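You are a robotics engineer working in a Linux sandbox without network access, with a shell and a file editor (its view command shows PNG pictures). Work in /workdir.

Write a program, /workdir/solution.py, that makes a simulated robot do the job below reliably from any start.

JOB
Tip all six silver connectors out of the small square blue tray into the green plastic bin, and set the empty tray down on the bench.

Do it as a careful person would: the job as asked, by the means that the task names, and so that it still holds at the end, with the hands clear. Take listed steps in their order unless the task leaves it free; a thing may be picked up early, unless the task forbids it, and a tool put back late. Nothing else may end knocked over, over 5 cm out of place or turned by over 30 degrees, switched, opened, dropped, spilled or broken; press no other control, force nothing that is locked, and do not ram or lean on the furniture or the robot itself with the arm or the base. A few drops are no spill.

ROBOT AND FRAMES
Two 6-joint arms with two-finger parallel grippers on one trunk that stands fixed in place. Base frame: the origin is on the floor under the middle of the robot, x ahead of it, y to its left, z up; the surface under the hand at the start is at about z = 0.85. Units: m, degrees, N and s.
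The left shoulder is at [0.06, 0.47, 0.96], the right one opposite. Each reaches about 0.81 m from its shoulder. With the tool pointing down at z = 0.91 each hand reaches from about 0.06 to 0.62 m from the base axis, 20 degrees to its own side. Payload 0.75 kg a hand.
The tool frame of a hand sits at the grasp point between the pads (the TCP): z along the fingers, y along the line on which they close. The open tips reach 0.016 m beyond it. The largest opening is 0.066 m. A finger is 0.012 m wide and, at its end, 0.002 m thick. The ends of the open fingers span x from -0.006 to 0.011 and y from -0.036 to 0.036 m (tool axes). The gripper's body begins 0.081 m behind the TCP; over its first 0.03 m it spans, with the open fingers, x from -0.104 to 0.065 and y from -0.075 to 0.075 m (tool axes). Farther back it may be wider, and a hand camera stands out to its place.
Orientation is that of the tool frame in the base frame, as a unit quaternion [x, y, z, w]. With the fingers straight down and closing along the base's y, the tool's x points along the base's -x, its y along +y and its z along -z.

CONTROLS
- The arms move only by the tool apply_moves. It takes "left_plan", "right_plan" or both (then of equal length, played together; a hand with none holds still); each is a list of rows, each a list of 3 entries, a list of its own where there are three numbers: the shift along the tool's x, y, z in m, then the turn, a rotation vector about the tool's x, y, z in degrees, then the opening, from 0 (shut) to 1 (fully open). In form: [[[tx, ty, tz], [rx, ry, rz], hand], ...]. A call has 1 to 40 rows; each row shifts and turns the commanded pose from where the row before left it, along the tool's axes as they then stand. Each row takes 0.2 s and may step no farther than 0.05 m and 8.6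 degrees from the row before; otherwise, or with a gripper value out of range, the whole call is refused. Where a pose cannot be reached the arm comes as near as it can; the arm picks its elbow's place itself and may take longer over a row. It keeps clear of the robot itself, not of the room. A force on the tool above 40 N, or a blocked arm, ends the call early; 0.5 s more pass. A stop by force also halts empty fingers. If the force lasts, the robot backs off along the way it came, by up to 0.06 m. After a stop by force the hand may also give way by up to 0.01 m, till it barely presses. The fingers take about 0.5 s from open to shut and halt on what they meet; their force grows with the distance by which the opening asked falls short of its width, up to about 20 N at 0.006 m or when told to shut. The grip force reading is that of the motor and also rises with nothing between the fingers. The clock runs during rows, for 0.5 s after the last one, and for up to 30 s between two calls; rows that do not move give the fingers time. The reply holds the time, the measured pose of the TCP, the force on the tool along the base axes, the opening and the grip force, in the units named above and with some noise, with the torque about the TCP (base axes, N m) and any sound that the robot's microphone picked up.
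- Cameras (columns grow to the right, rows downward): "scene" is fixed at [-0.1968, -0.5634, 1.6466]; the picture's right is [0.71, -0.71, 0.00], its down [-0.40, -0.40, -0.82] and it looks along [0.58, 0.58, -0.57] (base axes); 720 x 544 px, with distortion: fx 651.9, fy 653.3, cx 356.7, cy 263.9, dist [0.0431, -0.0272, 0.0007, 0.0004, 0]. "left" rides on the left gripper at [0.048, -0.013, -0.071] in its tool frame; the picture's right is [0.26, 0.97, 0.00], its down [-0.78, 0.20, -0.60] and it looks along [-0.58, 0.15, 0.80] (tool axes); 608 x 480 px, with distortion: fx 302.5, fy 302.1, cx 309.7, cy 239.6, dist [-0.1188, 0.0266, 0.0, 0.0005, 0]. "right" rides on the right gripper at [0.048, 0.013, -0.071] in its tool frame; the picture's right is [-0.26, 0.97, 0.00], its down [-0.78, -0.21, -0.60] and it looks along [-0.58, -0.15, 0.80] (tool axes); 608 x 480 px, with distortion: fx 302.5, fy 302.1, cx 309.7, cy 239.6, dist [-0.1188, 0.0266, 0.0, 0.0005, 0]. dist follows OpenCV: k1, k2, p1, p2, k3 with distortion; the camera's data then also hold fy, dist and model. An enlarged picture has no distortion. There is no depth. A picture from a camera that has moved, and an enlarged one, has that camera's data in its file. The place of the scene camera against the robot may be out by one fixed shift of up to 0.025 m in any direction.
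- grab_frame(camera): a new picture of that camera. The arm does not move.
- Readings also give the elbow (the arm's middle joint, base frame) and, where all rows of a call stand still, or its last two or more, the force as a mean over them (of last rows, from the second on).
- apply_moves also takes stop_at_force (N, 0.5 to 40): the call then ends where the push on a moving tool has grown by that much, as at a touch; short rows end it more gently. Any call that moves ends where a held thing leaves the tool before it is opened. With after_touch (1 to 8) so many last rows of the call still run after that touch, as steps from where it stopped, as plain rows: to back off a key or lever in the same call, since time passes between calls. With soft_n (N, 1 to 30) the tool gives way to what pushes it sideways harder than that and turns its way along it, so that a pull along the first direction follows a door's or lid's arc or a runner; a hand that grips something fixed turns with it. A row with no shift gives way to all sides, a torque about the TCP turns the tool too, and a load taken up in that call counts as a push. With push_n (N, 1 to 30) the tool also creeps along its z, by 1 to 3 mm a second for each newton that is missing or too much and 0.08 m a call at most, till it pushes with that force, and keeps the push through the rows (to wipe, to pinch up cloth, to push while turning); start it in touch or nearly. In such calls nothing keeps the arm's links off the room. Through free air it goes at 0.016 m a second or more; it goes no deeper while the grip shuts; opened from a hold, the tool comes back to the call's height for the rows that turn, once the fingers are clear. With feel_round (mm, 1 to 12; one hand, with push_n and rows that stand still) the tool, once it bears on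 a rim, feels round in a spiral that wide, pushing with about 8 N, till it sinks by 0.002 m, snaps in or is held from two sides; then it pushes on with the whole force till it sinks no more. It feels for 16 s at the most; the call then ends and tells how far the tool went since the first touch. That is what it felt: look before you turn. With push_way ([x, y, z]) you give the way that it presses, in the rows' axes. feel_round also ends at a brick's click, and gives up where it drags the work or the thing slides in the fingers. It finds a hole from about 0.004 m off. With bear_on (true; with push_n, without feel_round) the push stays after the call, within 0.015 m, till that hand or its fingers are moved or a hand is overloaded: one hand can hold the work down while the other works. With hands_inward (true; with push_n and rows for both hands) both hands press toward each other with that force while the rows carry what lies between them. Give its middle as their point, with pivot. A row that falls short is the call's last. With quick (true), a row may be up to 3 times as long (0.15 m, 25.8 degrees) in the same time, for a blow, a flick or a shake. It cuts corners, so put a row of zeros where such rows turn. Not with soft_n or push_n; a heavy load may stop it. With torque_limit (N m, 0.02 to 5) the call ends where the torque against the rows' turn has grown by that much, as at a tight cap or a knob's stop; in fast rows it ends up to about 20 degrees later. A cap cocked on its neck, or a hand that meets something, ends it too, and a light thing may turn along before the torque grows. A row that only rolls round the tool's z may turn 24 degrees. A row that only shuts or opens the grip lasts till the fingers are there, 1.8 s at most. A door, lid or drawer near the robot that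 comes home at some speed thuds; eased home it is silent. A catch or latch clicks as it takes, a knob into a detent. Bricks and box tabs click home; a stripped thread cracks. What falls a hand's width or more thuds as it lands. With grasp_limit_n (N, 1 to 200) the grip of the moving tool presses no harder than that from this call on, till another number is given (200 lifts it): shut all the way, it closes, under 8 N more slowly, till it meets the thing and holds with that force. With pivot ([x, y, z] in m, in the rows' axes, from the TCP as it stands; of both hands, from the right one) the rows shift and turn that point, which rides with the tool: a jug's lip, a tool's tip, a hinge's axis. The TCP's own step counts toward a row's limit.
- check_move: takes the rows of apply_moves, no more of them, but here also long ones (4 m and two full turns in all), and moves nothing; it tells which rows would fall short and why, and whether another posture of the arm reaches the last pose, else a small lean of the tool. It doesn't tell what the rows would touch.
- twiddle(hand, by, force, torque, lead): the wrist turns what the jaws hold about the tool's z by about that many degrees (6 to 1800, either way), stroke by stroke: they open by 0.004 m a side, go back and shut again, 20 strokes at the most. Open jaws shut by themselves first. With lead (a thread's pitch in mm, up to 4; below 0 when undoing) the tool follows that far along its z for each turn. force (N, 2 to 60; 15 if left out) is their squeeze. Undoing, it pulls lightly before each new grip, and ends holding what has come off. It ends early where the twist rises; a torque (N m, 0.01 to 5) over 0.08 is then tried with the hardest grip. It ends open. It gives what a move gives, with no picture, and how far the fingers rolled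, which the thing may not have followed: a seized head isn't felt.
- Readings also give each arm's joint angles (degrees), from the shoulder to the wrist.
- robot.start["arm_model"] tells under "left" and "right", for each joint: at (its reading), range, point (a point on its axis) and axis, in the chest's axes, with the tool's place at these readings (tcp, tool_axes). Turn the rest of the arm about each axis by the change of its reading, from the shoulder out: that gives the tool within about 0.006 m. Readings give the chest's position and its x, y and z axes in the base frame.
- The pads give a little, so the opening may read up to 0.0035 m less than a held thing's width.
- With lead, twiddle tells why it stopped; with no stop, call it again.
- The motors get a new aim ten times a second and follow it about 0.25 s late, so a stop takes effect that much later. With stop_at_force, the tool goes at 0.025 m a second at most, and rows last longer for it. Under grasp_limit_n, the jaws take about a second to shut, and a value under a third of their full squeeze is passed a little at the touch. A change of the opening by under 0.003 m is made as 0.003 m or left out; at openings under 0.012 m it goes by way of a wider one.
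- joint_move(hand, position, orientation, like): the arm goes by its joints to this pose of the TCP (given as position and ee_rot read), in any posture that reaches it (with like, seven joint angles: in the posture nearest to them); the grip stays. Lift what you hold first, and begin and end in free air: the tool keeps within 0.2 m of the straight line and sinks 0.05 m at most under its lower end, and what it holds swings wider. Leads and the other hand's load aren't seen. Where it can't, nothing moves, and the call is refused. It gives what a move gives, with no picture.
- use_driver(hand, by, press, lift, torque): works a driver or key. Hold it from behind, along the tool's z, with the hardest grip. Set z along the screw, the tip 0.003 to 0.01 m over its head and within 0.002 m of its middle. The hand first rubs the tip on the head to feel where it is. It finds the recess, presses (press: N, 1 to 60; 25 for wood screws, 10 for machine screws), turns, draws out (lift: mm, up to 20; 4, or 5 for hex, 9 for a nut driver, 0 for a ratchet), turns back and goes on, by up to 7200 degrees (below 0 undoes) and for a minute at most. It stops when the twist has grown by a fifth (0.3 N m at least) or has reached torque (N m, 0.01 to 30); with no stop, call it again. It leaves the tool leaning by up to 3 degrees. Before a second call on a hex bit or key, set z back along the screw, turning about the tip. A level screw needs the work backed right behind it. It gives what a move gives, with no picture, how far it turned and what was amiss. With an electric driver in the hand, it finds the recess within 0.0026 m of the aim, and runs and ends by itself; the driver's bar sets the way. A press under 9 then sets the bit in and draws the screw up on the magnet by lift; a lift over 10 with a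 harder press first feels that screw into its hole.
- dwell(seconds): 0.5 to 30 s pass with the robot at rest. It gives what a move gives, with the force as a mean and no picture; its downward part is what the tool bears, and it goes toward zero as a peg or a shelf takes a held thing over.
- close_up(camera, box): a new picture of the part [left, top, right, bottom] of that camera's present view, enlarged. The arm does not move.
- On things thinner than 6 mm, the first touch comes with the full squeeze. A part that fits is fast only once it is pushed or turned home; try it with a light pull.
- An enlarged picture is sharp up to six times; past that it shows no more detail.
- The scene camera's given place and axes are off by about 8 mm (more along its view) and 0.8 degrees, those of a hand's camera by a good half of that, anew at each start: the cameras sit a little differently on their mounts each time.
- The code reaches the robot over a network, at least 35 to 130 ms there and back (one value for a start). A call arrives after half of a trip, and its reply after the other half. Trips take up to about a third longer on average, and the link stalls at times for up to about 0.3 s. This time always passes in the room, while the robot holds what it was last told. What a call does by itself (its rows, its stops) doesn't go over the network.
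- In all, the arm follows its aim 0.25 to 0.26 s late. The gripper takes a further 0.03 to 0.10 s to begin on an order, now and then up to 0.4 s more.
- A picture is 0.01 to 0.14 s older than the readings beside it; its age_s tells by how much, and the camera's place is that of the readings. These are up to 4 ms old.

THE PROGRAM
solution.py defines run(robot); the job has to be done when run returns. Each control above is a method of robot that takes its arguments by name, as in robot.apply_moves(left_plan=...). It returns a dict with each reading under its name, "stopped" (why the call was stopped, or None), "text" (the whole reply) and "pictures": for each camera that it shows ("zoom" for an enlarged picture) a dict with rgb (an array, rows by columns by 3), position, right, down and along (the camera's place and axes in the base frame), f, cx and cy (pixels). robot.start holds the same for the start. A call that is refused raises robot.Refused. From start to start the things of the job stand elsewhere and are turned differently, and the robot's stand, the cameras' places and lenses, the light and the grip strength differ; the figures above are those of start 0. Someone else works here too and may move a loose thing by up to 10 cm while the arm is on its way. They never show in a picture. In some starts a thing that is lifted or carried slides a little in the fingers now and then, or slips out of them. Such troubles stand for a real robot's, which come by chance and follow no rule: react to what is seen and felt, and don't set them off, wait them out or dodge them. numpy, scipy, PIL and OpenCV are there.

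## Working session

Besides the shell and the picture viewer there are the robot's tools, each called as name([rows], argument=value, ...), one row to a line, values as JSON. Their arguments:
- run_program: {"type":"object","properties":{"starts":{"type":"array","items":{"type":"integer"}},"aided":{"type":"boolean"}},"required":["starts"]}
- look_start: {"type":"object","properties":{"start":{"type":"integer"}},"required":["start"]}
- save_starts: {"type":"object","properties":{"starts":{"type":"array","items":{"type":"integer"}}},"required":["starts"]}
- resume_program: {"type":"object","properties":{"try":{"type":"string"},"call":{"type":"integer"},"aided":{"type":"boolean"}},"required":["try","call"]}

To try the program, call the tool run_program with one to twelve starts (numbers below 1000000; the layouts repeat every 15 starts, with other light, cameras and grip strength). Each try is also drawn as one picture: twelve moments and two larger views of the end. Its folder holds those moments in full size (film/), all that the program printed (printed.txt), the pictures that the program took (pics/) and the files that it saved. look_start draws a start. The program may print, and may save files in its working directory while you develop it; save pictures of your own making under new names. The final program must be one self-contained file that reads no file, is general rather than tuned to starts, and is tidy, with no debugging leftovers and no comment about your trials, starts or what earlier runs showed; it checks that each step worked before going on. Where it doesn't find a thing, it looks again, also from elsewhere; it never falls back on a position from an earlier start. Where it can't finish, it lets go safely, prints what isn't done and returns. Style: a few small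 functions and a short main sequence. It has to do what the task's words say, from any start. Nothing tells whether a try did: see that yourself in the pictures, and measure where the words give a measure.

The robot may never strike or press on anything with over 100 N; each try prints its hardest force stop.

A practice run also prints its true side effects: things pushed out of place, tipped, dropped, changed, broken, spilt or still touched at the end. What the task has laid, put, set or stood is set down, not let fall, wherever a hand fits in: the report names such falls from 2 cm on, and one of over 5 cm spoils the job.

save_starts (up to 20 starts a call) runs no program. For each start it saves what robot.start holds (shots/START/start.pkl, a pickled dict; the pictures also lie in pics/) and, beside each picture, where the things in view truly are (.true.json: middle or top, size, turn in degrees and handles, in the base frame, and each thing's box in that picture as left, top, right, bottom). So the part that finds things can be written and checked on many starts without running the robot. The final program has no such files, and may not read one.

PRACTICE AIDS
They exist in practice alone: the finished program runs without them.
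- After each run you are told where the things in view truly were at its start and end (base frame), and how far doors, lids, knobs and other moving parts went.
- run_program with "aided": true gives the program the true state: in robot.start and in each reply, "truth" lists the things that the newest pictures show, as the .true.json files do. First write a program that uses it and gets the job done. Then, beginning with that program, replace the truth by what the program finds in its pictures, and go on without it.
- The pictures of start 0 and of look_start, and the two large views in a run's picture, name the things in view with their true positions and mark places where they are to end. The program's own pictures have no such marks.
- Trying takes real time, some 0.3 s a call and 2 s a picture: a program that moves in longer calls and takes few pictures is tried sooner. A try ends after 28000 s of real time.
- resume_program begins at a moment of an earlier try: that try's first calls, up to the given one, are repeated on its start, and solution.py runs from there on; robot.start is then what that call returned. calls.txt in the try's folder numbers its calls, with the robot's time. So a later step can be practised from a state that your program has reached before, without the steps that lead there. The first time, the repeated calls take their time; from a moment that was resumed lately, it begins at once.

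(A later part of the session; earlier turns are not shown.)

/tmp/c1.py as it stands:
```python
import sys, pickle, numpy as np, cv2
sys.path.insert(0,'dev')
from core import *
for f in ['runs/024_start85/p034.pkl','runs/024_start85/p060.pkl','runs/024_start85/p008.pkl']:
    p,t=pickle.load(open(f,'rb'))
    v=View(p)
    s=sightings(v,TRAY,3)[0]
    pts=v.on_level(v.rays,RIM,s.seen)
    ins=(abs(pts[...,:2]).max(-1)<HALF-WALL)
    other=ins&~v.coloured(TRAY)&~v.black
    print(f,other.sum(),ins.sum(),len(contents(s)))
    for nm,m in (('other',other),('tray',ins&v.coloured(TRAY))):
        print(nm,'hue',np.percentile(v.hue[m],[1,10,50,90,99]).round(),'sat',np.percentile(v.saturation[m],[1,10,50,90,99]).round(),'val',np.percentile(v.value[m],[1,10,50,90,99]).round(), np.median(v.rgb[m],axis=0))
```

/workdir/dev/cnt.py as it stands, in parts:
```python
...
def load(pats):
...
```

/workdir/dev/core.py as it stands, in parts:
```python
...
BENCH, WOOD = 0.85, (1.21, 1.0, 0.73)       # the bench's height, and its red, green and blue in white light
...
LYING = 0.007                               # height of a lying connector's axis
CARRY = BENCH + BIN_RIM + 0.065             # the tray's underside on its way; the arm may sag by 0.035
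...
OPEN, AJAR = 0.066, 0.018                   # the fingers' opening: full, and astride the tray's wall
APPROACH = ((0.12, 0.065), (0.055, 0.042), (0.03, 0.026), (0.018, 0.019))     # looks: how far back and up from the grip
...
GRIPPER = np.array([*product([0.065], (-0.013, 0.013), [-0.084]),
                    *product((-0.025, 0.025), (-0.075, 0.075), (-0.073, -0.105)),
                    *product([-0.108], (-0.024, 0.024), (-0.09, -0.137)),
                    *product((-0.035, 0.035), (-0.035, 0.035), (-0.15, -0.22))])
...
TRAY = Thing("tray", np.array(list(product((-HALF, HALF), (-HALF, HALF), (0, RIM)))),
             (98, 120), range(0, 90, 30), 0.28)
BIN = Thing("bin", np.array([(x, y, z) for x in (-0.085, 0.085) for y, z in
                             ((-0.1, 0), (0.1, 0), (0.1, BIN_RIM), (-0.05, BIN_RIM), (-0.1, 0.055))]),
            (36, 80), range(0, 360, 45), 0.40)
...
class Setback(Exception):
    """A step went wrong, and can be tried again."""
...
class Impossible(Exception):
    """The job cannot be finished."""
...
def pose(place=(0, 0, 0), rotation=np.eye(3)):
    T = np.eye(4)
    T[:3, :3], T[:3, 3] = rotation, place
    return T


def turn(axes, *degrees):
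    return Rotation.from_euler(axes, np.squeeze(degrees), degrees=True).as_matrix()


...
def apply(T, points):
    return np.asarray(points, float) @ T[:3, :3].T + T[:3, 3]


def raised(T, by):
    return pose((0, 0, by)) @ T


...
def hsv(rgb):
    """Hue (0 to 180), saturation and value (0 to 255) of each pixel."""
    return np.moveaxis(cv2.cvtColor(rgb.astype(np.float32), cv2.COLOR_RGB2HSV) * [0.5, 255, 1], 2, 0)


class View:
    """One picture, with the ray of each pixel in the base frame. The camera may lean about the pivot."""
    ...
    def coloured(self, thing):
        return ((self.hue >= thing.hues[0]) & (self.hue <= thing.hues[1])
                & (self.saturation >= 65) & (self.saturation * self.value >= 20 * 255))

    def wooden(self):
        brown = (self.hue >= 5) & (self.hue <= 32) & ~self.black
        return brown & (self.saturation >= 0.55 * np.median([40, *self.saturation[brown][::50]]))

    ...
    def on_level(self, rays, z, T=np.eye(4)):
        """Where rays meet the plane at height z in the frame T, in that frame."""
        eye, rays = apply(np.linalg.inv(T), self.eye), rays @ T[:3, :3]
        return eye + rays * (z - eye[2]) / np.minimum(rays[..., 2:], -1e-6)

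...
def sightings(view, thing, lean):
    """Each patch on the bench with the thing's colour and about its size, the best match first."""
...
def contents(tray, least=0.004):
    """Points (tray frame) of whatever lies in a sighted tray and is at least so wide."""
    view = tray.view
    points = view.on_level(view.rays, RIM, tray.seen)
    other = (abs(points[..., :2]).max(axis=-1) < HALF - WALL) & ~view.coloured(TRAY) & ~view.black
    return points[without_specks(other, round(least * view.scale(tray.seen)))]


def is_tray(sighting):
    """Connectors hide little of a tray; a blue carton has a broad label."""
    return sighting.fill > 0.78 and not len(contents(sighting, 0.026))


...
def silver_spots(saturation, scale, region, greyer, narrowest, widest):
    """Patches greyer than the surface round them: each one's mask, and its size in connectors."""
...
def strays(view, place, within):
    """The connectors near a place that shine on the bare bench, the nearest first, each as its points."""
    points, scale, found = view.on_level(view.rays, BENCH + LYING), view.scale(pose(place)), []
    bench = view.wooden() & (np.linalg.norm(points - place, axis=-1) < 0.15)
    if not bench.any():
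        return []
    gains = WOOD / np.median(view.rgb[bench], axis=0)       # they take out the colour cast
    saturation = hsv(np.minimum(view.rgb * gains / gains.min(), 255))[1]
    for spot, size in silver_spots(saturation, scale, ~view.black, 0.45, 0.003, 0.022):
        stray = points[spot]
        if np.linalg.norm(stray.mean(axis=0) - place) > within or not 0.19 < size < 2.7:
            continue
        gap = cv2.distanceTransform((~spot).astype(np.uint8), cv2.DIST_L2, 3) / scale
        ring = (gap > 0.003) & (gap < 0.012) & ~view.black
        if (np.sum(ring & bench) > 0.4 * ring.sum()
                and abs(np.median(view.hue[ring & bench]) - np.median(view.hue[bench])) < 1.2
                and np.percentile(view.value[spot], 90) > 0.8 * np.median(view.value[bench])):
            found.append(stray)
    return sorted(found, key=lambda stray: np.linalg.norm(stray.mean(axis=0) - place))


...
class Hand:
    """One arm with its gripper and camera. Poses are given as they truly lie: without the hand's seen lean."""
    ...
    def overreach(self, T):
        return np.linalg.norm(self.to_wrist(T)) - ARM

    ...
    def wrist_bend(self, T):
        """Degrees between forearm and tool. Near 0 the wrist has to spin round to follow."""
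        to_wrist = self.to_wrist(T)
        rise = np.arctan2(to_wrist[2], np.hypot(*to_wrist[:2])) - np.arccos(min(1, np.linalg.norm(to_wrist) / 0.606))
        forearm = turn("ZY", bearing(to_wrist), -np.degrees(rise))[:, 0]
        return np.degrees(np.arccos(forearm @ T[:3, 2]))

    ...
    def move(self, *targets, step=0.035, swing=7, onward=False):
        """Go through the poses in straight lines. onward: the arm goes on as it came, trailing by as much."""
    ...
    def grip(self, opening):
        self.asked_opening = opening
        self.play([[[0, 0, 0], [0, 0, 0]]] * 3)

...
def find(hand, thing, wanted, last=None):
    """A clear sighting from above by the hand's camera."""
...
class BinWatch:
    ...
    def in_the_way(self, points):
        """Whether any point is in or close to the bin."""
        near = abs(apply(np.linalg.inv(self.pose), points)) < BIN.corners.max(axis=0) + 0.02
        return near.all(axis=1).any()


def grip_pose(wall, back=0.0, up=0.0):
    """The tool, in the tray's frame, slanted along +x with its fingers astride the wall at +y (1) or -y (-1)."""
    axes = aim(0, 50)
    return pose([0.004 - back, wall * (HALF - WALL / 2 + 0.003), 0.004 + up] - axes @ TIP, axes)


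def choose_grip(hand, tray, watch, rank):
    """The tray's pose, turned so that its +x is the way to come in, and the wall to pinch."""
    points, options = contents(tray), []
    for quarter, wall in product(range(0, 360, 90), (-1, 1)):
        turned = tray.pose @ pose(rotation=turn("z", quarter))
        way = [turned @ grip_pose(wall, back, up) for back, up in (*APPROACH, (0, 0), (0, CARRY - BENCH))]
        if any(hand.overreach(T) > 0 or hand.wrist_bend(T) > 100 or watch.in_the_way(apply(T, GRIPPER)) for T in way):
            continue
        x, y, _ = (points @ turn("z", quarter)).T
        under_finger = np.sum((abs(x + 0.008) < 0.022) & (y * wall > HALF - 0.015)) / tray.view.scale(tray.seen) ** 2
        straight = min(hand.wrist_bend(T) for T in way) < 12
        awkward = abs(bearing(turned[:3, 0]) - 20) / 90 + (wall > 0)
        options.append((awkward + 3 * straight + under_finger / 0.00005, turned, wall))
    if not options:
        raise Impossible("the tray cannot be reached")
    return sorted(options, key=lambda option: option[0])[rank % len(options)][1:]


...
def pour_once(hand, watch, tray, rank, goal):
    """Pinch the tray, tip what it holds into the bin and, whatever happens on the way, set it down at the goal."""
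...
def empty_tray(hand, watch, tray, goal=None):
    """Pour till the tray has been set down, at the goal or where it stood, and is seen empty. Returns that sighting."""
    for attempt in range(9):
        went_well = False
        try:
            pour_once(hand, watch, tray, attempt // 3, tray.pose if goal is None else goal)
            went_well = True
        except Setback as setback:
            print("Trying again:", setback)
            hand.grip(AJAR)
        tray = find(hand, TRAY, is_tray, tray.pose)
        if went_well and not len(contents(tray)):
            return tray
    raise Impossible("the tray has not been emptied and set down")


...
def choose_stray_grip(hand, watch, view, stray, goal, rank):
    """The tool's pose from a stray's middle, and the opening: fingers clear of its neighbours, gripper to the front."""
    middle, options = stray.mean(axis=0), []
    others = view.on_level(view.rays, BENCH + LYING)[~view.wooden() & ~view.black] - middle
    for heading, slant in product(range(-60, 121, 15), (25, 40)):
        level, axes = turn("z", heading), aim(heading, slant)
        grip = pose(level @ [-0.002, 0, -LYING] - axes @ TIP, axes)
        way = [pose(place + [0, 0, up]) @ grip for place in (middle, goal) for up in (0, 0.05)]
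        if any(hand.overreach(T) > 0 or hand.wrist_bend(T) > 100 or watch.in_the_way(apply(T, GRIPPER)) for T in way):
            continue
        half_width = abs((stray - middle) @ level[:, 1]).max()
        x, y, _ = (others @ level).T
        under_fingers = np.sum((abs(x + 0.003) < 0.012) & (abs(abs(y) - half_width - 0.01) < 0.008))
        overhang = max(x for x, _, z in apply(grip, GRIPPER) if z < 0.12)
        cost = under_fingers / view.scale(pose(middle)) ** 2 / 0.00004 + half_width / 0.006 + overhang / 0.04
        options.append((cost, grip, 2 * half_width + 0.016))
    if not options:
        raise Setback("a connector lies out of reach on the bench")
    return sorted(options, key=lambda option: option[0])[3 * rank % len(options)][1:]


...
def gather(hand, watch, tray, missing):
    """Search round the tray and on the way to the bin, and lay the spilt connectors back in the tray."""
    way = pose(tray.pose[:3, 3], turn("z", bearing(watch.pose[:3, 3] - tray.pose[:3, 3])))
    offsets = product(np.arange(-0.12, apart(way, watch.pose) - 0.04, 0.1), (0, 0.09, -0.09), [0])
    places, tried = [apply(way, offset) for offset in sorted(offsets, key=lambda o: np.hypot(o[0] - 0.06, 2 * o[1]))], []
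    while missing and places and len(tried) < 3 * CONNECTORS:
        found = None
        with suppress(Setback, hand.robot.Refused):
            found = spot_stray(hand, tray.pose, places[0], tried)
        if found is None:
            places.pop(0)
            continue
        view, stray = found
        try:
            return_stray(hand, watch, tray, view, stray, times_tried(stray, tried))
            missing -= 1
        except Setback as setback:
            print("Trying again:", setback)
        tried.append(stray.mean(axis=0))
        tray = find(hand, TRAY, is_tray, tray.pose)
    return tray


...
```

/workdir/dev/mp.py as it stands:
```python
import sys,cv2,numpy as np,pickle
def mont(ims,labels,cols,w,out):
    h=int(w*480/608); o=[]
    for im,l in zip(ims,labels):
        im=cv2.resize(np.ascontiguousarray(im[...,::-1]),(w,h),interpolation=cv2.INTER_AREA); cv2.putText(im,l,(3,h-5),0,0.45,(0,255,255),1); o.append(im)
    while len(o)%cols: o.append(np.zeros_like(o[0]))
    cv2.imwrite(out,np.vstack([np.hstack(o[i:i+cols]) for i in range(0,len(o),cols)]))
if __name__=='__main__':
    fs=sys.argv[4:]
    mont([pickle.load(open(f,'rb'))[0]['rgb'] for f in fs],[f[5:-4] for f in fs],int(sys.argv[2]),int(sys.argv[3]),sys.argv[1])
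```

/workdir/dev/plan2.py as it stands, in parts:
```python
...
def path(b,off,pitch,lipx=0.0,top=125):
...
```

View /tmp/m.png

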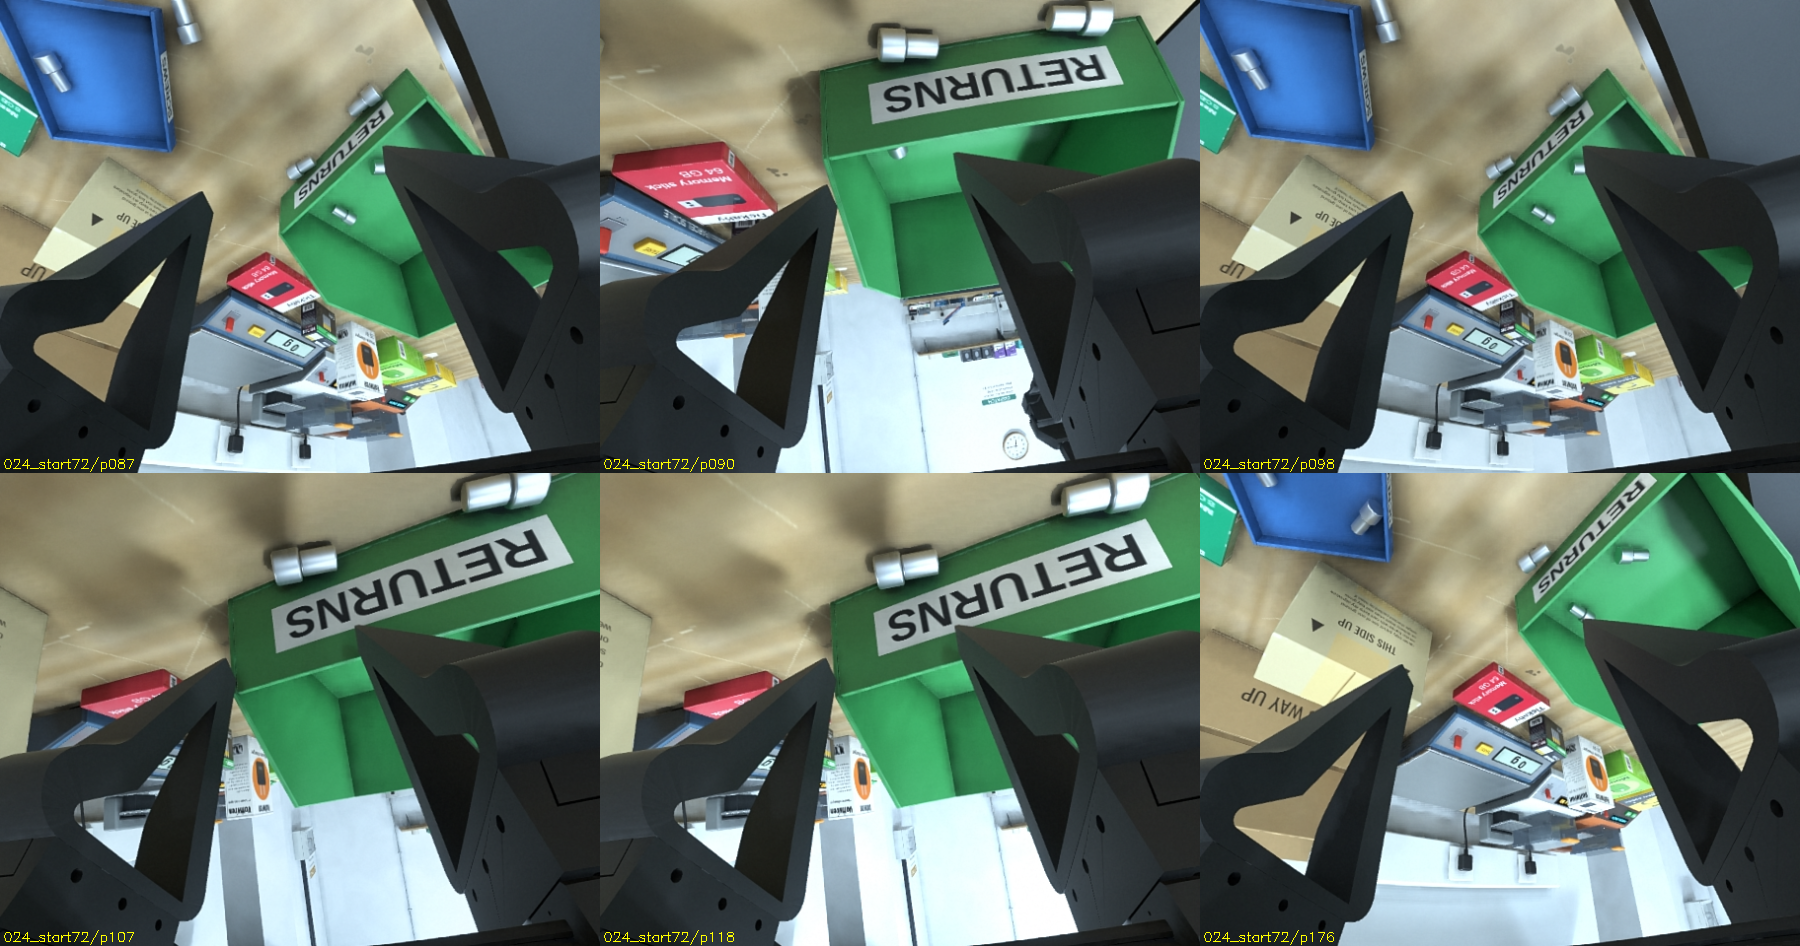

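```bash
cd /workdir && cat dev/st3.py; cat > /tmp/c2.py <<'E'
import sys, pickle, numpy as np, cv2
sys.path.insert(0,'dev')
from core import *
for f in ['087','090','098','107','118','176','129']:
    p,t=pickle.load(open(f'runs/024_start72/p{f}.pkl','rb'))
    view=View(p); place=np.array([0.353,0.104,0.857]) if f!='129' else np.array([.27,.091,.857])
    points, scale = view.on_level(view.rays, BENCH + LYING), view.scale(pose(place))
    bench = view.wooden() & (np.linalg.norm(points - place, axis=-1) < 0.15)
    gains = WOOD / np.median(view.rgb[bench], axis=0)
    saturation = hsv(np.minimum(view.rgb * gains / gains.min(), 255))[1]
    for spot, size in silver_spots(saturation, scale, ~view.black, 0.45, 0.003, 0.022):
        stray = points[spot]
        if np.linalg.norm(stray.mean(axis=0) - place) > .06: continue
        gap = cv2.distanceTransform((~spot).astype(np.uint8), cv2.DIST_L2, 3) / scale
        ring = (gap > 0.003) & (gap < 0.012) & ~view.black
        print(f, stray.mean(0).round(3), 'size %.2f'%size, 'bench %.2f green %.2f'%((ring&bench).sum()/ring.sum(), (ring&view.coloured(BIN)).sum()/ring.sum()), 'dh', np.median(view.hue[ring & bench]) - np.median(view.hue[bench]) if (ring&bench).any() else None, 'v', np.percentile(view.value[spot], 90)/np.median(view.value[bench]))
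E
python /tmp/c2.py
cat > solution.py <<'E'
def run(robot):
    print(robot.start["right_joint angles"], robot.start["right_position"], robot.start["right_ee_rot"])
    import numpy as np
    from scipy.spatial.transform import Rotation
    R = Rotation.from_quat(robot.start["right_ee_rot"]).as_matrix()
    up = (np.array([0,0,0.0175]) @ R).tolist()
    print(robot.check_move(right_plan=[[up,[0,0,0],0]]*10)["text"])
    r = robot.apply_moves(right_plan=[[up,[0,0,0],0]]*10)
    print(r["text"])
E
```

```text
import sys,glob,pickle,re,importlib,numpy as np
sys.path.insert(0,'/workdir/dev')
M=importlib.import_module(sys.argv[1])
from multiprocessing import Pool
def job(f):
    p,t=pickle.load(open(f,'rb'))
    if not t: return []
    v=M.View(p); tr=[x for x in t if x['name']=='screws tray']
    P=v.on_level(v.rays,M.BENCH+M.LYING); c=P[215,310]
    C=[np.array(x['centre']) for x in t if x['name']=='camera connector' and x['centre'][2] in (0.857,0.864)]
    S=[s.mean(0) for s in M.strays(v,c,0.12)]
    out=[('true' if min([np.linalg.norm((x-m)[:2]) for x in C]+[1])<0.03 else 'false',f[14:-4],m[:2].round(3)) for m in S]
    for x in C:
        d=np.linalg.norm(P-x,axis=-1)
        if np.linalg.norm(x-c)<0.1 and v.black[d<0.025].mean()<0.15 and min([np.linalg.norm((x-m)[:2]) for m in S]+[1])>0.03: out.append(('miss',f[14:-4],x[:2]))
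    return out
if __name__=='__main__':
    fs=[]
    for d in sorted(glob.glob('/workdir/runs/01[2-9]_*')+glob.glob('/workdir/runs/02*')):
        fs+=[f'{d}/p{int(l.split()[0]):03d}.pkl' for l in open(d+'/log.txt') if re.search('PIC right (find|spot_stray|find_stray)',l)]
    R=sum(Pool(2).map(job,fs),[])
    print(len(fs),{k:sum(r[0]==k for r in R) for k in ('true','false','miss')})
    for k in ('false','miss'): print(k,'; '.join(f'{r[1]}{r[2]}' for r in R if r[0]==k)[:2500])
087 [0.332 0.104 0.857] size 2.76 bench 0.08 green 0.71 dh 3.2084054946899414 v 1.0780095049065497
087 [0.361 0.09  0.857] size 0.57 bench 0.57 green 0.19 dh 0.9766416549682617 v 1.3788732828634003
087 [0.305 0.137 0.857] size 0.13 bench 0.00 green 0.69 dh None v 1.5227726823893049
090 [0.351 0.094 0.857] size 0.70 bench 0.48 green 0.32 dh 2.900503158569336 v 1.5962489100056323
090 [0.366 0.14  0.857] size 0.01 bench 0.00 green 0.72 dh None v 1.030808819764416
098 [0.323 0.103 0.857] size 3.29 bench 0.06 green 0.76 dh 3.0944433212280273 v 1.097524823687593
098 [0.361 0.09  0.857] size 0.55 bench 0.57 green 0.21 dh 1.1449966430664062 v 1.3731840825887818
098 [0.305 0.138 0.857] size 0.15 bench 0.00 green 0.71 dh None v 1.6095231310261107
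107 [0.349 0.093 0.857] size 0.68 bench 0.49 green 0.33 dh 1.583292007446289 v 1.7667158164993289
107 [0.366 0.134 0.857] size 0.63 bench 0.00 green 0.78 dh None v 1.0763068800808067
118 [0.349 0.093 0.857] size 0.66 bench 0.49 green 0.33 dh 1.6129779815673828 v 1.5475518055636615
118 [0.356 0.115 0.857] size 0.02 bench 0.00 green 0.32 dh None v 0.9890860228501235
118 [0.368 0.136 0.857] size 0.41 bench 0.00 green 0.80 dh None v 1.0653332610755843
118 [0.356 0.146 0.857] size 0.02 bench 0.00 green 0.47 dh None v 1.0628743947255548
176 [0.303 0.109 0.857] size 0.01 bench 0.00 green 0.38 dh None v 0.8829279145892357
176 [0.307 0.11  0.857] size 0.01 bench 0.00 green 0.40 dh None v 0.8224772398430349
176 [0.313 0.106 0.857] size 0.01 bench 0.00 green 0.37 dh None v 0.9960632978275651
176 [0.349 0.113 0.857] size 1.93 bench 0.05 green 0.76 dh 4.386197090148926 v 1.0818350745426641
176 [0.362 0.092 0.857] size 0.68 bench 0.64 green 0.24 dh 1.9842967987060547 v 1.4302255197070188
129 [0.267 0.08  0.857] size 0.69 bench 0.47 green 0.37 dh 0.8683967590332031 v 1.392955826874834
129 [0.254 0.097 0.857] size 0.04 bench 0.00 green 0.61 dh None v 1.1705795770081988
```

resume_program(try="runs/024_start85", call=152, aided=true)

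```text
start 85: the program ran to its end; ended at 208 s after 2 calls; force stops 0; side effects: screw tray is still touched; picture: runs/025_start85/film.png
truly, at the start (base frame, m): screws tray middle [0.4, -0.15, 0.858], turned -180.0 degrees; returns bin middle [0.387, 0.109, 0.905], turned 90.0 degrees; camera connector middle [0.425, -0.128, 0.867], turned -180.0 degrees; camera connector middle [0.4, -0.128, 0.867], turned -180.0 degrees; camera connector middle [0.375, -0.128, 0.867], turned -180.0 degrees; camera connector middle [0.425, -0.172, 0.867], turned -180.0 degrees; camera connector middle [0.4, -0.172, 0.867], turned -180.0 degrees; camera connector middle [0.375, -0.172, 0.867], turned -180.0 degrees; charger box middle [0.565, 0.395, 0.91], turned -86.0 degrees; solid state drive box middle [0.557, -0.455, 0.861], turned 0.0 degrees; mouse box middle [0.57, 0.545, 0.875], turned 0.0 degrees; hub box middle [0.565, -0.615, 0.865], turned -90.0 degrees; battery box middle [0.565, 0.285, 0.877], turned -96.0 degrees; scan station power switch middle [0.643, -0.465, 0.892], turned to 50.0 degrees (shut 0.0, open 50.0)
truly, at the end (base frame, m): screws tray middle [0.421, -0.137, 0.896], turned -144.0 degrees; returns bin middle [0.387, 0.109, 0.905], turned 90.0 degrees; camera connector middle [0.423, 0.175, 0.867], turned 45.0 degrees; camera connector middle [0.411, 0.117, 0.86], turned 79.0 degrees; memory box middle [0.547, -0.219, 0.859], turned -95.0 degrees; adapter box middle [0.571, -0.024, 0.899], turned 7.0 degrees; order carton first long flap middle [0.687, -0.04, 1.007], turned to 100.6 degrees (shut 0.0, open 105.0); solid state drive box middle [0.557, -0.455, 0.861], turned 0.0 degrees; order carton second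 end flap middle [0.78, -0.164, 1.001], turned to 109.5 degrees (shut 0.0, open 105.0); order carton middle [0.78, -0.04, 0.905], turned -90.0 degrees; memory stick box middle [0.558, 0.175, 0.858], turned 0.0 degrees; scan station middle [0.76, -0.355, 0.92], turned -90.0 degrees; parcel scale power switch middle [0.645, 0.168, 0.894], turned to 50.0 degrees (shut 0.0, open 50.0); order carton first end flap middle [0.78, 0.084, 1.001], turned to 109.6 degrees (shut 0.0, open 105.0); parcel scale tare key middle [0.643, 0.22, 0.887], slid to -0.0 (shut 0.0, open 0.004)
truly, parts that move: scan station power switch turns from 0 (shut) to 50 (open) degrees: 50 at the start, 50 to 50 on the way, 50 at the end; parcel scale power switch turns from 0 (shut) to 50 (open) degrees: 50 at the start, 50 to 50 on the way, 50 at the end; order carton first long flap turns from 0 (shut) to 105 (open) degrees: 100.6 at the start, 100.6 to 100.6 on the way, 100.6 at the end; order carton second end flap turns from 0 (shut) to 105 (open) degrees: 109.5 at the start, 109.5 to 109.5 on the way, 109.5 at the end; parcel scale tare key slides from 0 (shut) to 4 (open) mm: -0 at the start, -0 to -0 on the way, -0 at the end; order carton first end flap turns from 0 (shut) to 105 (open) degrees: 109.6 at the start, 109.6 to 109.6 on the way, 109.6 at the end
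[37.4, 18.0, 0.0, 122.7, 4.8, -12.9, -8.4] [0.4573, -0.1712, 0.8723] [-0.311, 0.842, 0.12, 0.424]
right hand would fall short: row 4, 5, 6, 7, 8, 9, 10 (row 4: the arm can't take that pose from this posture; short by 0.005 m and 0.0 degrees; another posture of the arm reaches the last pose)
time: 208.5
left_position: [0.2002, 0.2445, 1.2035]
left_ee_rot: [0.396, 0.911, -0.061, 0.098]
left_force: [0.4, 0.3, -0.7]
left_wrist_torque: [-0.03, 0.01, -0.02]
left_opening: 0.066
left_grip_force: 0.0
left_joint angles: [58.6, -20.2, 0.0, 83.3, -0.7, 103.7, 11.3]
left_elbow: [0.0351, 0.5109, 1.2621]
right_position: [0.4531, -0.1747, 0.91]
right_ee_rot: [-0.321, 0.851, 0.114, 0.401]
right_force: [0.3, 4.0, -11.8]
right_wrist_torque: [0.08, -0.33, -0.01]
right_opening: 0.0021
right_grip_force: 27.8
right_joint angles: [37.1, 11.5, 0.0, 120.7, 18.7, -1.4, -23.1]
right_elbow: [0.1541, -0.3988, 1.2418]
right hand out of reach, approached as far as the arm can: row 4 (row 4: the arm can't take that pose from this posture; short by 0.006 m and 0.0 degrees)
right joints allow a turn about the tool's z of: [250.0, -170.0]
chest position: [-0.0, 0.0, 0.9599]
chest axes: [[1.0, 0.0, 0.0], [0.0, 1.0, 0.0], [0.0, 0.0, 1.0]]
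```

```bash
cd /workdir && for v in 020 023; do echo "== $v"; grep -n -A16 "^def set_down" dev/core_$v.py; done; cat dev/ev.py; cat dev/stage.py; cat dev/stage2.py; cat dev/stage3.py; ls shots | wc -l; ls runs | wc -l; nproc
```

```text
== 020
593:def set_down(hand, watch, place, wall):
594-    """Put the held tray back where the tool pinched it, or as near as the bin allows, and let go."""
595-    if hand.tool[2, 3] > place[2, 3] + 0.06:
596-        hand.move(raised(place, CARRY - BENCH), step=0.025, swing=5)
597-    with suppress(Impossible):
598-        if watch.moved():
599-            watch.locate()
600-    body = np.vstack([GRIPPER, apply(np.linalg.inv(grip_pose(wall)), TRAY.corners)])
601-    while watch.in_the_way(apply(place, body)):
602-        place = pose(turn("z", bearing(place[:3, 3] - watch.pose[:3, 3])) @ [0.01, 0, 0]) @ place
603-    hand.move(raised(place, hand.tool[2, 3] - place[2, 3]), raised(place, 0.03), step=0.02)
604-    hand.move(raised(place, -0.003), step=0.007, onward=True)
605-    hand.grip(AJAR)
606-
607-
608-def pour_once(hand, watch, tray, rank):
609-    """Pinch the tray, tip it over the bin and, whatever happens on the way, set it down."""
== 023
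596:def set_down(hand, watch, place, wall):
597-    """Lower the held tray till the tool is at the place, or as near as the bin allows, and let go."""
598-    hand.move(raised(place, CARRY - BENCH), step=0.025, swing=5)
599-    with suppress(Impossible):
600-        if watch.moved():
601-            watch.locate()
602-    body = np.vstack([GRIPPER, apply(np.linalg.inv(grip_pose(wall)), TRAY.corners)])
603-    while watch.in_the_way(apply(place, body)):
604-        place = pose(turn("z", bearing(place[:3, 3] - watch.pose[:3, 3])) @ [0.01, 0, 0]) @ place
605-    hand.move(raised(place, CARRY - BENCH), raised(place, 0.03), step=0.02)
606-    hand.move(raised(place, -0.003), step=0.007, onward=True)
607-    hand.grip(AJAR)
608-
609-
610-def put_back(hand, watch, place, wall, tries=3):
611-    """Set the tray down; after a setback once more, as long as it is still in the fingers."""
612-    try:
import sys,glob,pickle,re,numpy as np
for d in sorted(glob.glob(f'/workdir/runs/{sys.argv[1]}_*'),key=lambda x:int(x.split('start')[1])):
    L=open(d+'/log.txt').read().split('\n'); out=d.split('/')[-1]
    c,t=pickle.load(open(sorted(glob.glob(d+'/p0*.pkl')+glob.glob(d+'/p1*.pkl'))[-1],'rb'))
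    if t:
        b=[x for x in t if x['name']=='returns bin']
        if b:
            a=np.radians(b[0]['yaw']); R=np.array([[np.cos(a),-np.sin(a)],[np.sin(a),np.cos(a)]])
            P=np.array([(np.array(x['centre'][:2])-b[0]['centre'][:2])@R for x in t if x['name']=='camera connector']).reshape(-1,2)
            out+=f' in {int(((abs(P[:,0])<.085)&(abs(P[:,1])<.1)).sum())}/{len(P)}'
    for i,l in enumerate(L):
        if re.search(' [rl] grip ',l) and re.search(' [rl] pinch ',L[i-1]):
            tips=[re.search(r'tip \[(.*)\]',x).group(1).split() for x in L[i-3:i] if 'tip [' in x]
            tr=lambda x:(re.search(r"\('tray', \[(.*?)\]",x) or [0,'0,0,0'])[1]
            y=[float(tr(x).split(',')[1]) for x in (L[i-1],l)]
            out+=f" | C {tips[-1] if tips else ''} {re.search(r'trail .*? o',L[i-1])[0][6:-2]} dy {1000*(y[1]-y[0]):.0f} {re.search(r' o [0-9.]*',l)[0]}"
        if ' lift' in l and 'PIC' in l: out+=' held '+re.sub(r'.*lean','',L[i+1])
        if '     count' in l: out+=l
        if '     path' in l and 'PIC' in L[i-2] and 'tip_out' in L[i+1]: out+=l[9:l.index('[')]+str(max(eval(l[l.index('['):])))
        if 'stopped' in l: out+=' STOP '+l[:20]+l[l.index('stopped'):][:70]
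    print(re.sub(r' +',' ',out).replace("'",''),'|',open(d+'/printed.txt').read().replace('\n','; '))

_carry = carry_to_bin
_staged = []
def carry_to_bin(hand, watch, place, wall):
    if not _staged:
        _staged.append(1)
        rng = np.random.default_rng(int(abs(place[0, 3]) * 1e6))
        up = raised(place, rng.uniform(0.09, 0.15)); hand.move(up, step=0.02, swing=5)
        f = rng.uniform(22, 34)
        hand.move(about(up[:3, 3], Rotation.from_rotvec((up @ np.linalg.inv(grip_pose(wall)))[:3, 0] * wall * f, degrees=True).as_matrix()) @ up, swing=8)
        hand.grip(0.006)
        _p('STAGED', round(f, 2), [(x['centre'], x['tilt']) for x in hand.robot.truth if x['name'] in ('camera connector', 'screws tray')])
        raise Setback('staged drop')
    return _carry(hand, watch, place, wall)

# pretend that tray and bin have been moved: the first sightings are falsified
_find = find
_done = set()
def _off(T):
    rng = np.random.default_rng(int(abs(T[0, 3]) * 1e6))
    return pose(turn('z', rng.uniform(0, 360)) @ [rng.uniform(0.03, 0.1), 0, 0])
def find(hand, thing, wanted, last=None):
    s = _find(hand, thing, wanted, last)
    if thing is TRAY and 'tray' not in _done:
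        _done.add('tray'); O = _off(s.pose); _p('STAGED tray', O[:2, 3])
        global _contents_of
        _contents_of = s
        return s._replace(pose=O @ s.pose)
    return s
_binit = BinWatch.__init__
def _bi(self, hand):
    _binit(self, hand); O = _off(self.pose); _p('STAGED bin', O[:2, 3])
    self.pose, self.seen = O @ self.pose, O @ self.seen
BinWatch.__init__ = _bi

# pretend that the empty tray slips out on its way back
_sd = set_down
_staged = []
def set_down(hand, watch, place, wall):
    if not _staged:
        _staged.append(1)
        rng = np.random.default_rng(int(abs(place[0, 3]) * 1e6))
        hand.move(pose((0, rng.uniform(0, 0.06), 0)) @ raised(place, CARRY - BENCH), step=0.025, swing=5)
        hand.grip(0.006)
        _p('STAGED', [(x['centre'], x['tilt']) for x in hand.robot.truth if x['name'] in ('screws tray',)])
        raise Setback('staged drop')
    return _sd(hand, watch, place, wall)
20
125
2
```

```bash
cd /workdir && cp dev/core.py dev/core_024.py && python - <<'E'
import re
s=open('dev/core.py').read()
def rep(a,b):
    global s
    assert s.count(a)==1,(a,s.count(a)); s=s.replace(a,b)
rep('''        return ((self.hue >= thing.hues[0]) & (self.hue <= thing.hues[1])
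''','''        glare = self.rgb[..., 2] > 245      # there blue turns cyan
        return ((self.hue >= thing.hues[0] - 10 * glare) & (self.hue <= thing.hues[1])
''')
rep('''        if (np.sum(ring & bench) > 0.4 * ring.sum()
                and abs(np.median(view.hue[ring & bench]) - np.median(view.hue[bench])) < 1.2
''','''        tint = 12 * np.sum(ring & view.coloured(BIN)) / max(1, ring.sum())      # the bin's sheen on the bench
        if (np.sum(ring & bench) > 0.4 * ring.sum()
                and -1.2 < np.median(view.hue[ring & bench]) - np.median(view.hue[bench]) < 1.2 + tint
''')
open('dev/core.py','w').write(s)
E
rm -rf runs/025_start85; python dev/st3.py core_024; python dev/st3.py core; python /tmp/c1.py
```

```text
539 {'true': 227, 'false': 8, 'miss': 20}
false 012_start30/p034[ 0.486 -0.107]; 013_start6/p059[ 0.285 -0.189]; 013_start9/p042[ 0.535 -0.087]; 017_start49/p025[ 0.524 -0.222]; 018_start43/p124[ 0.637 -0.018]; 019_start62/p031[ 0.512 -0.23 ]; 022_start72/p083[ 0.572 -0.032]; 024_start85/p107[0.566 0.009]
miss 020_start62/p040[ 0.505 -0.244]; 020_start62/p059[ 0.505 -0.244]; 020_start62/p059[ 0.358 -0.205]; 020_start62/p080[ 0.358 -0.205]; 020_start62/p080[ 0.365 -0.267]; 020_start62/p143[ 0.365 -0.267]; 024_start72/p068[0.347 0.096]; 024_start72/p087[0.347 0.096]; 024_start72/p098[0.347 0.096]; 024_start72/p102[0.347 0.096]; 024_start72/p104[0.347 0.096]; 024_start72/p113[0.347 0.096]; 024_start72/p115[0.347 0.096]; 024_start72/p143[0.347 0.096]; 024_start72/p221[0.347 0.096]; 024_start72/p232[0.347 0.096]; 024_start72/p243[0.347 0.096]; 024_start72/p247[0.347 0.096]; 024_start72/p249[0.347 0.096]; 024_start72/p263[0.347 0.096]
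539 {'true': 242, 'false': 8, 'miss': 6}
false 012_start30/p034[ 0.486 -0.107]; 013_start6/p059[ 0.285 -0.189]; 013_start9/p042[ 0.535 -0.087]; 017_start49/p025[ 0.524 -0.222]; 018_start43/p124[ 0.637 -0.018]; 019_start62/p031[ 0.512 -0.23 ]; 022_start72/p083[ 0.572 -0.032]; 024_start85/p107[0.566 0.009]
miss 020_start62/p040[ 0.505 -0.244]; 020_start62/p059[ 0.505 -0.244]; 020_start62/p059[ 0.358 -0.205]; 020_start62/p080[ 0.358 -0.205]; 020_start62/p080[ 0.365 -0.267]; 020_start62/p143[ 0.365 -0.267]
runs/024_start85/p034.pkl 0 13046 0Traceback (most recent call last):
  File "/tmp/c1.py", line 13, in <module>
    print(nm,'hue',np.percentile(v.hue[m],[1,10,50,90,99]).round(),'sat',np.percentile(v.saturation[m],[1,10,50,90,99]).round(),'val',np.percentile(v.value[m],[1,10,50,90,99]).round(), np.median(v.rgb[m],axis=0))
                   ~~~~~~~~~~~~~^^^^^^^^^^^^^^^^^^^^^^^^^^
    return _quantile_unchecked(
        a, q, axis, out, overwrite_input, method, keepdims, weights)
    return _ureduce(a,
                    func=_quantile_ureduce_func,
    ...<5 lines>...
                    overwrite_input=overwrite_input,
                    method=method)
    r = func(a, **kwargs)
    result = _quantile(arr,
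                       quantiles=q,
    ...<2 lines>...
                       out=out,
                       weights=wgt)
    slices_having_nans = np.isnan(arr[-1, ...])
                                  ~~~^^^^^^^^^
IndexError: index -1 is out of bounds for axis 0 with size 0
```

```bash
cd /workdir && cat > dev/ct1.py <<'E'
import sys,glob,pickle,re,importlib,numpy as np
sys.path.insert(0,'/workdir/dev')
M=importlib.import_module(sys.argv[1]); G=float(sys.argv[2])
from multiprocessing import Pool
def job(f):
    p,t=pickle.load(open(f,'rb'))
    if not t: return None
    tr=[x for x in t if x['name']=='screws tray']
    if not tr: return None
    tr=tr[0]; c=np.array(tr['centre'])
    p['rgb']=np.clip(p['rgb']*G,0,255).astype(np.uint8)
    v=M.View(p)
    P=v.on_level(v.rays,M.BENCH)[215,310]
    if np.linalg.norm((P-c)[:2])>0.06: return None
    a=np.radians(tr['yaw']); R=np.array([[np.cos(a),-np.sin(a)],[np.sin(a),np.cos(a)]])
    n=sum(abs((np.array(x['centre'])-c)[:2]@R).max()<0.052 for x in t if x['name']=='camera connector')
    S=[s for s in M.sightings(v,M.TRAY,3) if np.linalg.norm((s.pose[:3,3]-c)[:2])<0.05]
    clip=(p['rgb'].max(-1)>250).mean()
    if not S: return f[14:-4],n,'notfound',0,0,0,clip
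    s=S[0]; k=len(M.contents(s))/v.scale(s.seen)**2*1e6
    return f[14:-4],n,'ok' if (k>0)==(n>0) and s.edge>0.7 and M.is_tray(s) else 'bad',round(k),round(s.edge,2),round(s.fill,2),round(clip,2)
if __name__=='__main__':
    fs=[]
    for d in sorted(glob.glob('/workdir/runs/01[0-9]_*')+glob.glob('/workdir/runs/02*')):
        try: fs+=[f'{d}/p{int(l.split()[0]):03d}.pkl' for l in open(d+'/log.txt') if re.search('PIC right (find)$|PIC right find ',l)][:int(sys.argv[3])]
        except FileNotFoundError: pass
    R=[r for r in Pool(2).map(job,fs) if r]
    print(G,len(R),'bad',sum(r[2]!='ok' for r in R),'clip pct',np.percentile([r[-1] for r in R],[10,50,90,97,100]), 'min area/conn',sorted(r[3]/r[1] for r in R if r[1])[:6])
    print('; '.join(' '.join(map(str,r)) for r in R if r[2]!='ok')[:2500])
E
time python dev/ct1.py core 1 99; python dev/ct1.py core 1.25 2;  python dev/ct1.py core 0.7 2
```

```text
1.0 273 bad 0 clip pct [0.     0.02   0.18   0.3084 0.51  ] min area/conn [np.float64(70.83333333333333), np.float64(71.83333333333333), np.float64(74.16666666666667), np.float64(81.33333333333333), np.float64(87.5), np.float64(91.16666666666667)]

1.25 136 bad 0 clip pct [0.05 0.23 0.41 0.48 0.61] min area/conn [np.float64(76.16666666666667), np.float64(78.33333333333333), np.float64(81.0), np.float64(81.83333333333333), np.float64(90.33333333333333), np.float64(92.66666666666667)]

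0.7 136 bad 1 clip pct [0. 0. 0. 0. 0.] min area/conn [np.float64(70.83333333333333), np.float64(72.33333333333333), np.float64(73.0), np.float64(81.33333333333333), np.float64(87.5), np.float64(90.66666666666667)]
024_start85/p034 0 bad 839 1.0 0.91 0.0
real	0m48.430s
user	1m29.851s
sys	0m2.523s
```

```bash
cd /workdir && python - <<'E'
s=open('dev/core.py').read()
def rep(a,b):
    global s
    assert s.count(a)==1,(a,s.count(a)); s=s.replace(a,b)
rep('''def choose_grip(hand, tray, watch, rank):
''','''def hindrance(hand, watch, way):
    """The cost of some poses: infinite if out of reach or too near the bin, high if the wrist comes straight."""
    bends = [hand.wrist_bend(T) for T in way]
    if max(bends) > 100 or any(hand.overreach(T) > 0 or watch.in_the_way(apply(T, GRIPPER)) for T in way):
        return np.inf
    return 4 * (min(bends) < 12)


def choose_grip(hand, tray, watch, rank):
''')
rep('''        way = [turned @ grip_pose(wall, back, up) for back, up in (*APPROACH, (0, 0), (0, CARRY - BENCH))]
        if any(hand.overreach(T) > 0 or hand.wrist_bend(T) > 100 or watch.in_the_way(apply(T, GRIPPER)) for T in way):
            continue
''','''        way = [turned @ grip_pose(wall, *at) for at in (*APPROACH, *product([0], np.linspace(0, CARRY - BENCH, 5)))]
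''')
rep('''        straight = min(hand.wrist_bend(T) for T in way) < 12
''','')
rep('''        options.append((awkward + 3 * straight + under_finger / 0.00005, turned, wall))
    if not options:
        raise Impossible("the tray cannot be reached")
    return sorted(options, key=lambda option: option[0])[rank % len(options)][1:]
''','''        options.append((hindrance(hand, watch, way) + awkward + under_finger / 0.00005, turned, wall))
    options = cheapest(options, 2.5)
    if not options:
        raise Impossible("the tray cannot be reached")
    return options[rank % len(options)]
''')
rep('''def hindrance(''','''def cheapest(options, margin):
    """Of options that begin with their cost, the rest of each that is within a margin of the best, in order."""
    options = sorted(options, key=lambda option: option[0])
    return [option[1:] for option in options if option[0] < options[0][0] + margin]


def hindrance(''')
rep('''        way = [pose(place + [0, 0, up]) @ grip for place in (middle, goal) for up in (0, 0.05)]
        if any(hand.overreach(T) > 0 or hand.wrist_bend(T) > 100 or watch.in_the_way(apply(T, GRIPPER)) for T in way):
            continue
''','''        way = [pose(place + [0, 0, up]) @ grip for place in (middle, goal) for up in (0, 0.06)]
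''')
rep('''        options.append((cost, grip, 2 * half_width + 0.016))
    if not options:
        raise Setback("a connector lies out of reach on the bench")
    return sorted(options, key=lambda option: option[0])[3 * rank % len(options)][1:]
''','''        options.append((hindrance(hand, watch, way) + cost, grip, 2 * half_width + 0.016))
    options = cheapest(options, np.inf)
    if not options:
        raise Setback("a connector lies out of reach on the bench")
    return options[3 * rank % len(options)]
''')
rep('''def set_down(hand, watch, place, wall):
    """Lower the held tray till the tool is at the place, or as near as the bin allows, and let go."""
    hand.move(raised(place, CARRY - BENCH), step=0.025, swing=5)
''','''def bring_over(hand, place):
    """Carry the tray high above a place, unless it is straight above it already."""
    if np.linalg.norm((hand.tool - place)[:2, 3]) > 0.015:
        hand.move(raised(place, CARRY - BENCH), step=0.025, swing=5)


def set_down(hand, watch, place, wall):
    """Lower the held tray till the tool is at the place, or as near as the bin allows, and let go."""
    bring_over(hand, place)
''')
rep('''    hand.move(raised(place, CARRY - BENCH), raised(place, 0.03), step=0.02)
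''','''    bring_over(hand, place)
    hand.move(raised(place, 0.03), step=0.02)
''')
rep('''    """Pour till the tray has been set down, at the goal or where it stood, and is seen empty. Returns that sighting."""
    for attempt in range(9):
        went_well = False
        try:
            pour_once(hand, watch, tray, attempt // 3, tray.pose if goal is None else goal)
            went_well = True
        except Setback as setback:
            print("Trying again:", setback)
            hand.grip(AJAR)
        tray = find(hand, TRAY, is_tray, tray.pose)
        if went_well and not len(contents(tray)):
            return tray
''','''    """Pour till the tray is set down, at the goal or where it stood, and looks empty or has twice been tipped over.

    Returns the last sighting of it."""
    went_well = 0
    for attempt in range(12):
        try:
            pour_once(hand, watch, tray, attempt // 3, tray.pose if goal is None else goal)
            went_well += 1
        except Setback as setback:
            print("Trying again:", setback)
            went_well = 0
            hand.grip(AJAR)
        tray = find(hand, TRAY, is_tray, tray.pose)
        if went_well >= (2 if len(contents(tray)) else 1):
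            return tray
''')
rep('''    places, tried = [apply(way, offset) for offset in sorted(offsets, key=lambda o: np.hypot(o[0] - 0.06, 2 * o[1]))], []
''','''    places = [apply(way, offset) for offset in sorted(offsets, key=lambda o: np.hypot(o[0] - 0.06, 2 * o[1]))]
    tried = []
''')
open('dev/core.py','w').write(s)
E
awk 'length>120{print FILENAME": "FNR}' dev/core.py; cat dev/core.py dev/debug.py > solution.py; python -c "import ast;ast.parse(open('/workdir/solution.py').read())"; python - <<'E'
import sys,pickle,numpy as np
sys.path.insert(0,'/workdir/dev')
import core as M, core_024 as O
import glob,json
class R: pass
r=R(); r.start=pickle.load(open('/workdir/shots/0/start.pkl','rb'))
h=M.Hand(r,'right')
for x,y in ((.35,-.1),(.4,-.15),(.4,-.1),(.35,-.2),(.42,-.13),(.45,-.2)):
    for yaw in (-10,0,10,25,38,60):
        T=M.pose((x,y,.85),M.turn('z',yaw))
        way=[T@M.grip_pose(-1,*at) for at in (*M.APPROACH,*M.product([0],np.linspace(0,M.CARRY-M.BENCH,5)))]
        print((x,y),yaw,np.round([h.wrist_bend(t) for t in way]).astype(int).min(),end=' | ')
    print()
E
```

```text
(0.35, -0.1) -10 56 | (0.35, -0.1) 0 47 | (0.35, -0.1) 10 38 | (0.35, -0.1) 25 23 | (0.35, -0.1) 38 9 | (0.35, -0.1) 60 16 | 
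(0.4, -0.15) -10 48 | (0.4, -0.15) 0 39 | (0.4, -0.15) 10 30 | (0.4, -0.15) 25 13 | (0.4, -0.15) 38 3 | (0.4, -0.15) 60 25 | 
(0.4, -0.1) -10 52 | (0.4, -0.1) 0 43 | (0.4, -0.1) 10 33 | (0.4, -0.1) 25 18 | (0.4, -0.1) 38 3 | (0.4, -0.1) 60 20 | 
(0.35, -0.2) -10 49 | (0.35, -0.2) 0 40 | (0.35, -0.2) 10 31 | (0.35, -0.2) 25 14 | (0.35, -0.2) 38 6 | (0.35, -0.2) 60 28 | 
(0.42, -0.13) -10 48 | (0.42, -0.13) 0 39 | (0.42, -0.13) 10 30 | (0.42, -0.13) 25 13 | (0.42, -0.13) 38 2 | (0.42, -0.13) 60 24 | 
(0.45, -0.2) -10 40 | (0.45, -0.2) 0 31 | (0.45, -0.2) 10 21 | (0.45, -0.2) 25 4 | (0.45, -0.2) 38 11 | (0.45, -0.2) 60 32 | 
```

```bash
cd /workdir && python dev/mp.py /tmp/m.png 3 600 runs/024_start80/p103.pkl runs/024_start80/p106.pkl runs/024_start80/p110.pkl runs/024_start80/p143.pkl runs/024_start80/p146.pkl runs/024_start80/p150.pkl; grep -E "^(10[3-9]|11[0-6]|14[3-9]|15[0-4]) " runs/024_start80/log.txt | sed -e "s/('tray'[^)]*)//" | cut -c1-220
```

```text
103 PIC right spot_stray [, (' bin', [0.361, 0.12, 0.905], 7.0, 0)]
104 147.4 r pick_up 9 [0.4323, 0.004, 1.032] trail [1 0 4] o 0.0408 F [-21.2, -17.1, -8.1]   [, (' bin', [0.361, 0.12, 0.905], 7.0, 0)]
105 149.5 r pick_up 7 [0.4459, -0.0054, 0.9426] trail [ 1  2 10] o 0.0408 F [2.1, 2.2, 6.4]   [, (' bin', [0.361, 0.12, 0.905], 7.0, 0)]
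106 PIC right pick_up [, (' bin', [0.361, 0.12, 0.905], 7.0, 0)]
107 150.9 r pick_up 3 [0.4398, -0.003, 0.9046] trail [4 1 7] o 0.0408 F [2.3, 1.8, 5.1]   [, (' bin', [0.361, 0.12, 0.905], 7.0, 0)]
108 PIC right pick_up [, (' bin', [0.361, 0.12, 0.905], 7.0, 0)]
109 151.9 r pick_up 1 [0.4366, -0.0002, 0.8927] trail [5 1 7] o 0.0408 F [1.4, 1.2, 5.7]   [, (' bin', [0.361, 0.12, 0.905], 7.0, 0)]
110 PIC right pick_up [, (' bin', [0.361, 0.12, 0.905], 7.0, 0)]
111 153.8 r pick_up 5 [0.4343, 0.0031, 0.8626] trail [5 1 7] o 0.0408 F [2.9, 1.9, 5.9]   [, (' bin', [0.361, 0.12, 0.905], 7.0, 0)]
112 155.2 r grip 3 [0.4343, 0.0029, 0.8611] trail [5 1 6] o 0.0 F [-0.7, -1.0, 4.2]   [, (' bin', [0.36, 0.138, 0.905], 12.0, 0)]
113 156.6 r grip 3 [0.4352, 0.0034, 0.8606] trail [6 1 5] o 0.0078 F [6.6, 2.4, 6.6]   [, (' bin', [0.36, 0.138, 0.905], 12.0, 0)]
114 158.5 r find 6 [0.4299, 0.0007, 1.0199] trail [  0   2 -20] o 0.008 F [-2.1, -1.0, -7.1]   [, (' bin', [0.36, 0.138, 0.905], 12.0, 0)]
115 161.5 r find 12 [0.3723, -0.1715, 1.0292] trail [  3   4 -11] o 0.0659 F [15.1, 15.0, 2.9]   [, (' bin', [0.36, 0.138, 0.905], 12.0, 0)]
116 PIC right find [, (' bin', [0.36, 0.138, 0.905], 12.0, 0)]
143 PIC right spot_stray [, (' bin', [0.36, 0.138, 0.905], 12.0, 0)]
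144 194.2 r pick_up 9 [0.42, 0.0169, 1.0309] trail [-1  1  3] o 0.043 F [-19.3, -18.0, -8.0]   [, (' bin', [0.36, 0.138, 0.905], 12.0, 0)]
145 196.2 r pick_up 7 [0.4395, 0.0116, 0.9405] trail [1 3 7] o 0.043 F [1.7, 1.9, 5.2]   [, (' bin', [0.36, 0.138, 0.905], 12.0, 0)]
146 PIC right pick_up [, (' bin', [0.36, 0.138, 0.905], 12.0, 0)]
147 197.6 r pick_up 3 [0.4313, 0.0123, 0.9075] trail [2 2 7] o 0.043 F [3.5, 1.8, 5.7]   [, (' bin', [0.36, 0.138, 0.905], 12.0, 0)]
148 PIC right pick_up [, (' bin', [0.36, 0.138, 0.905], 12.0, 0)]
149 198.7 r pick_up 2 [0.4286, 0.0153, 0.892] trail [2 1 7] o 0.043 F [-4.7, -5.6, 4.0]   [, (' bin', [0.36, 0.138, 0.905], 12.0, 0)]
150 PIC right pick_up [, (' bin', [0.36, 0.138, 0.905], 12.0, 0)]
151 200.6 r pick_up 5 [0.4291, 0.0188, 0.8627] trail [4 1 8] o 0.043 F [-0.9, -1.6, 5.1]   [, (' bin', [0.36, 0.138, 0.905], 12.0, 0)]
152 202.0 r grip 3 [0.4299, 0.019, 0.8609] trail [4 1 6] o 0.0094 F [-6.5, -7.1, 3.1]   [, (' bin', [0.358, 0.146, 0.905], 14.0, 0)]
153 205.2 r return_stray 13 [0.388, -0.1519, 0.919] trail [  3   3 -12] o 0.0093 F [14.1, 8.9, -4.0]   [, (' bin', [0.358, 0.146, 0.905], 14.0, 0)]
154 206.8 r return_stray 5 [0.3874, -0.1533, 0.8901] trail [4 5 6] o 0.0093 F [2.5, 0.6, 5.3]   [, (' bin', [0.358, 0.146, 0.905], 14.0, 0)]
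```

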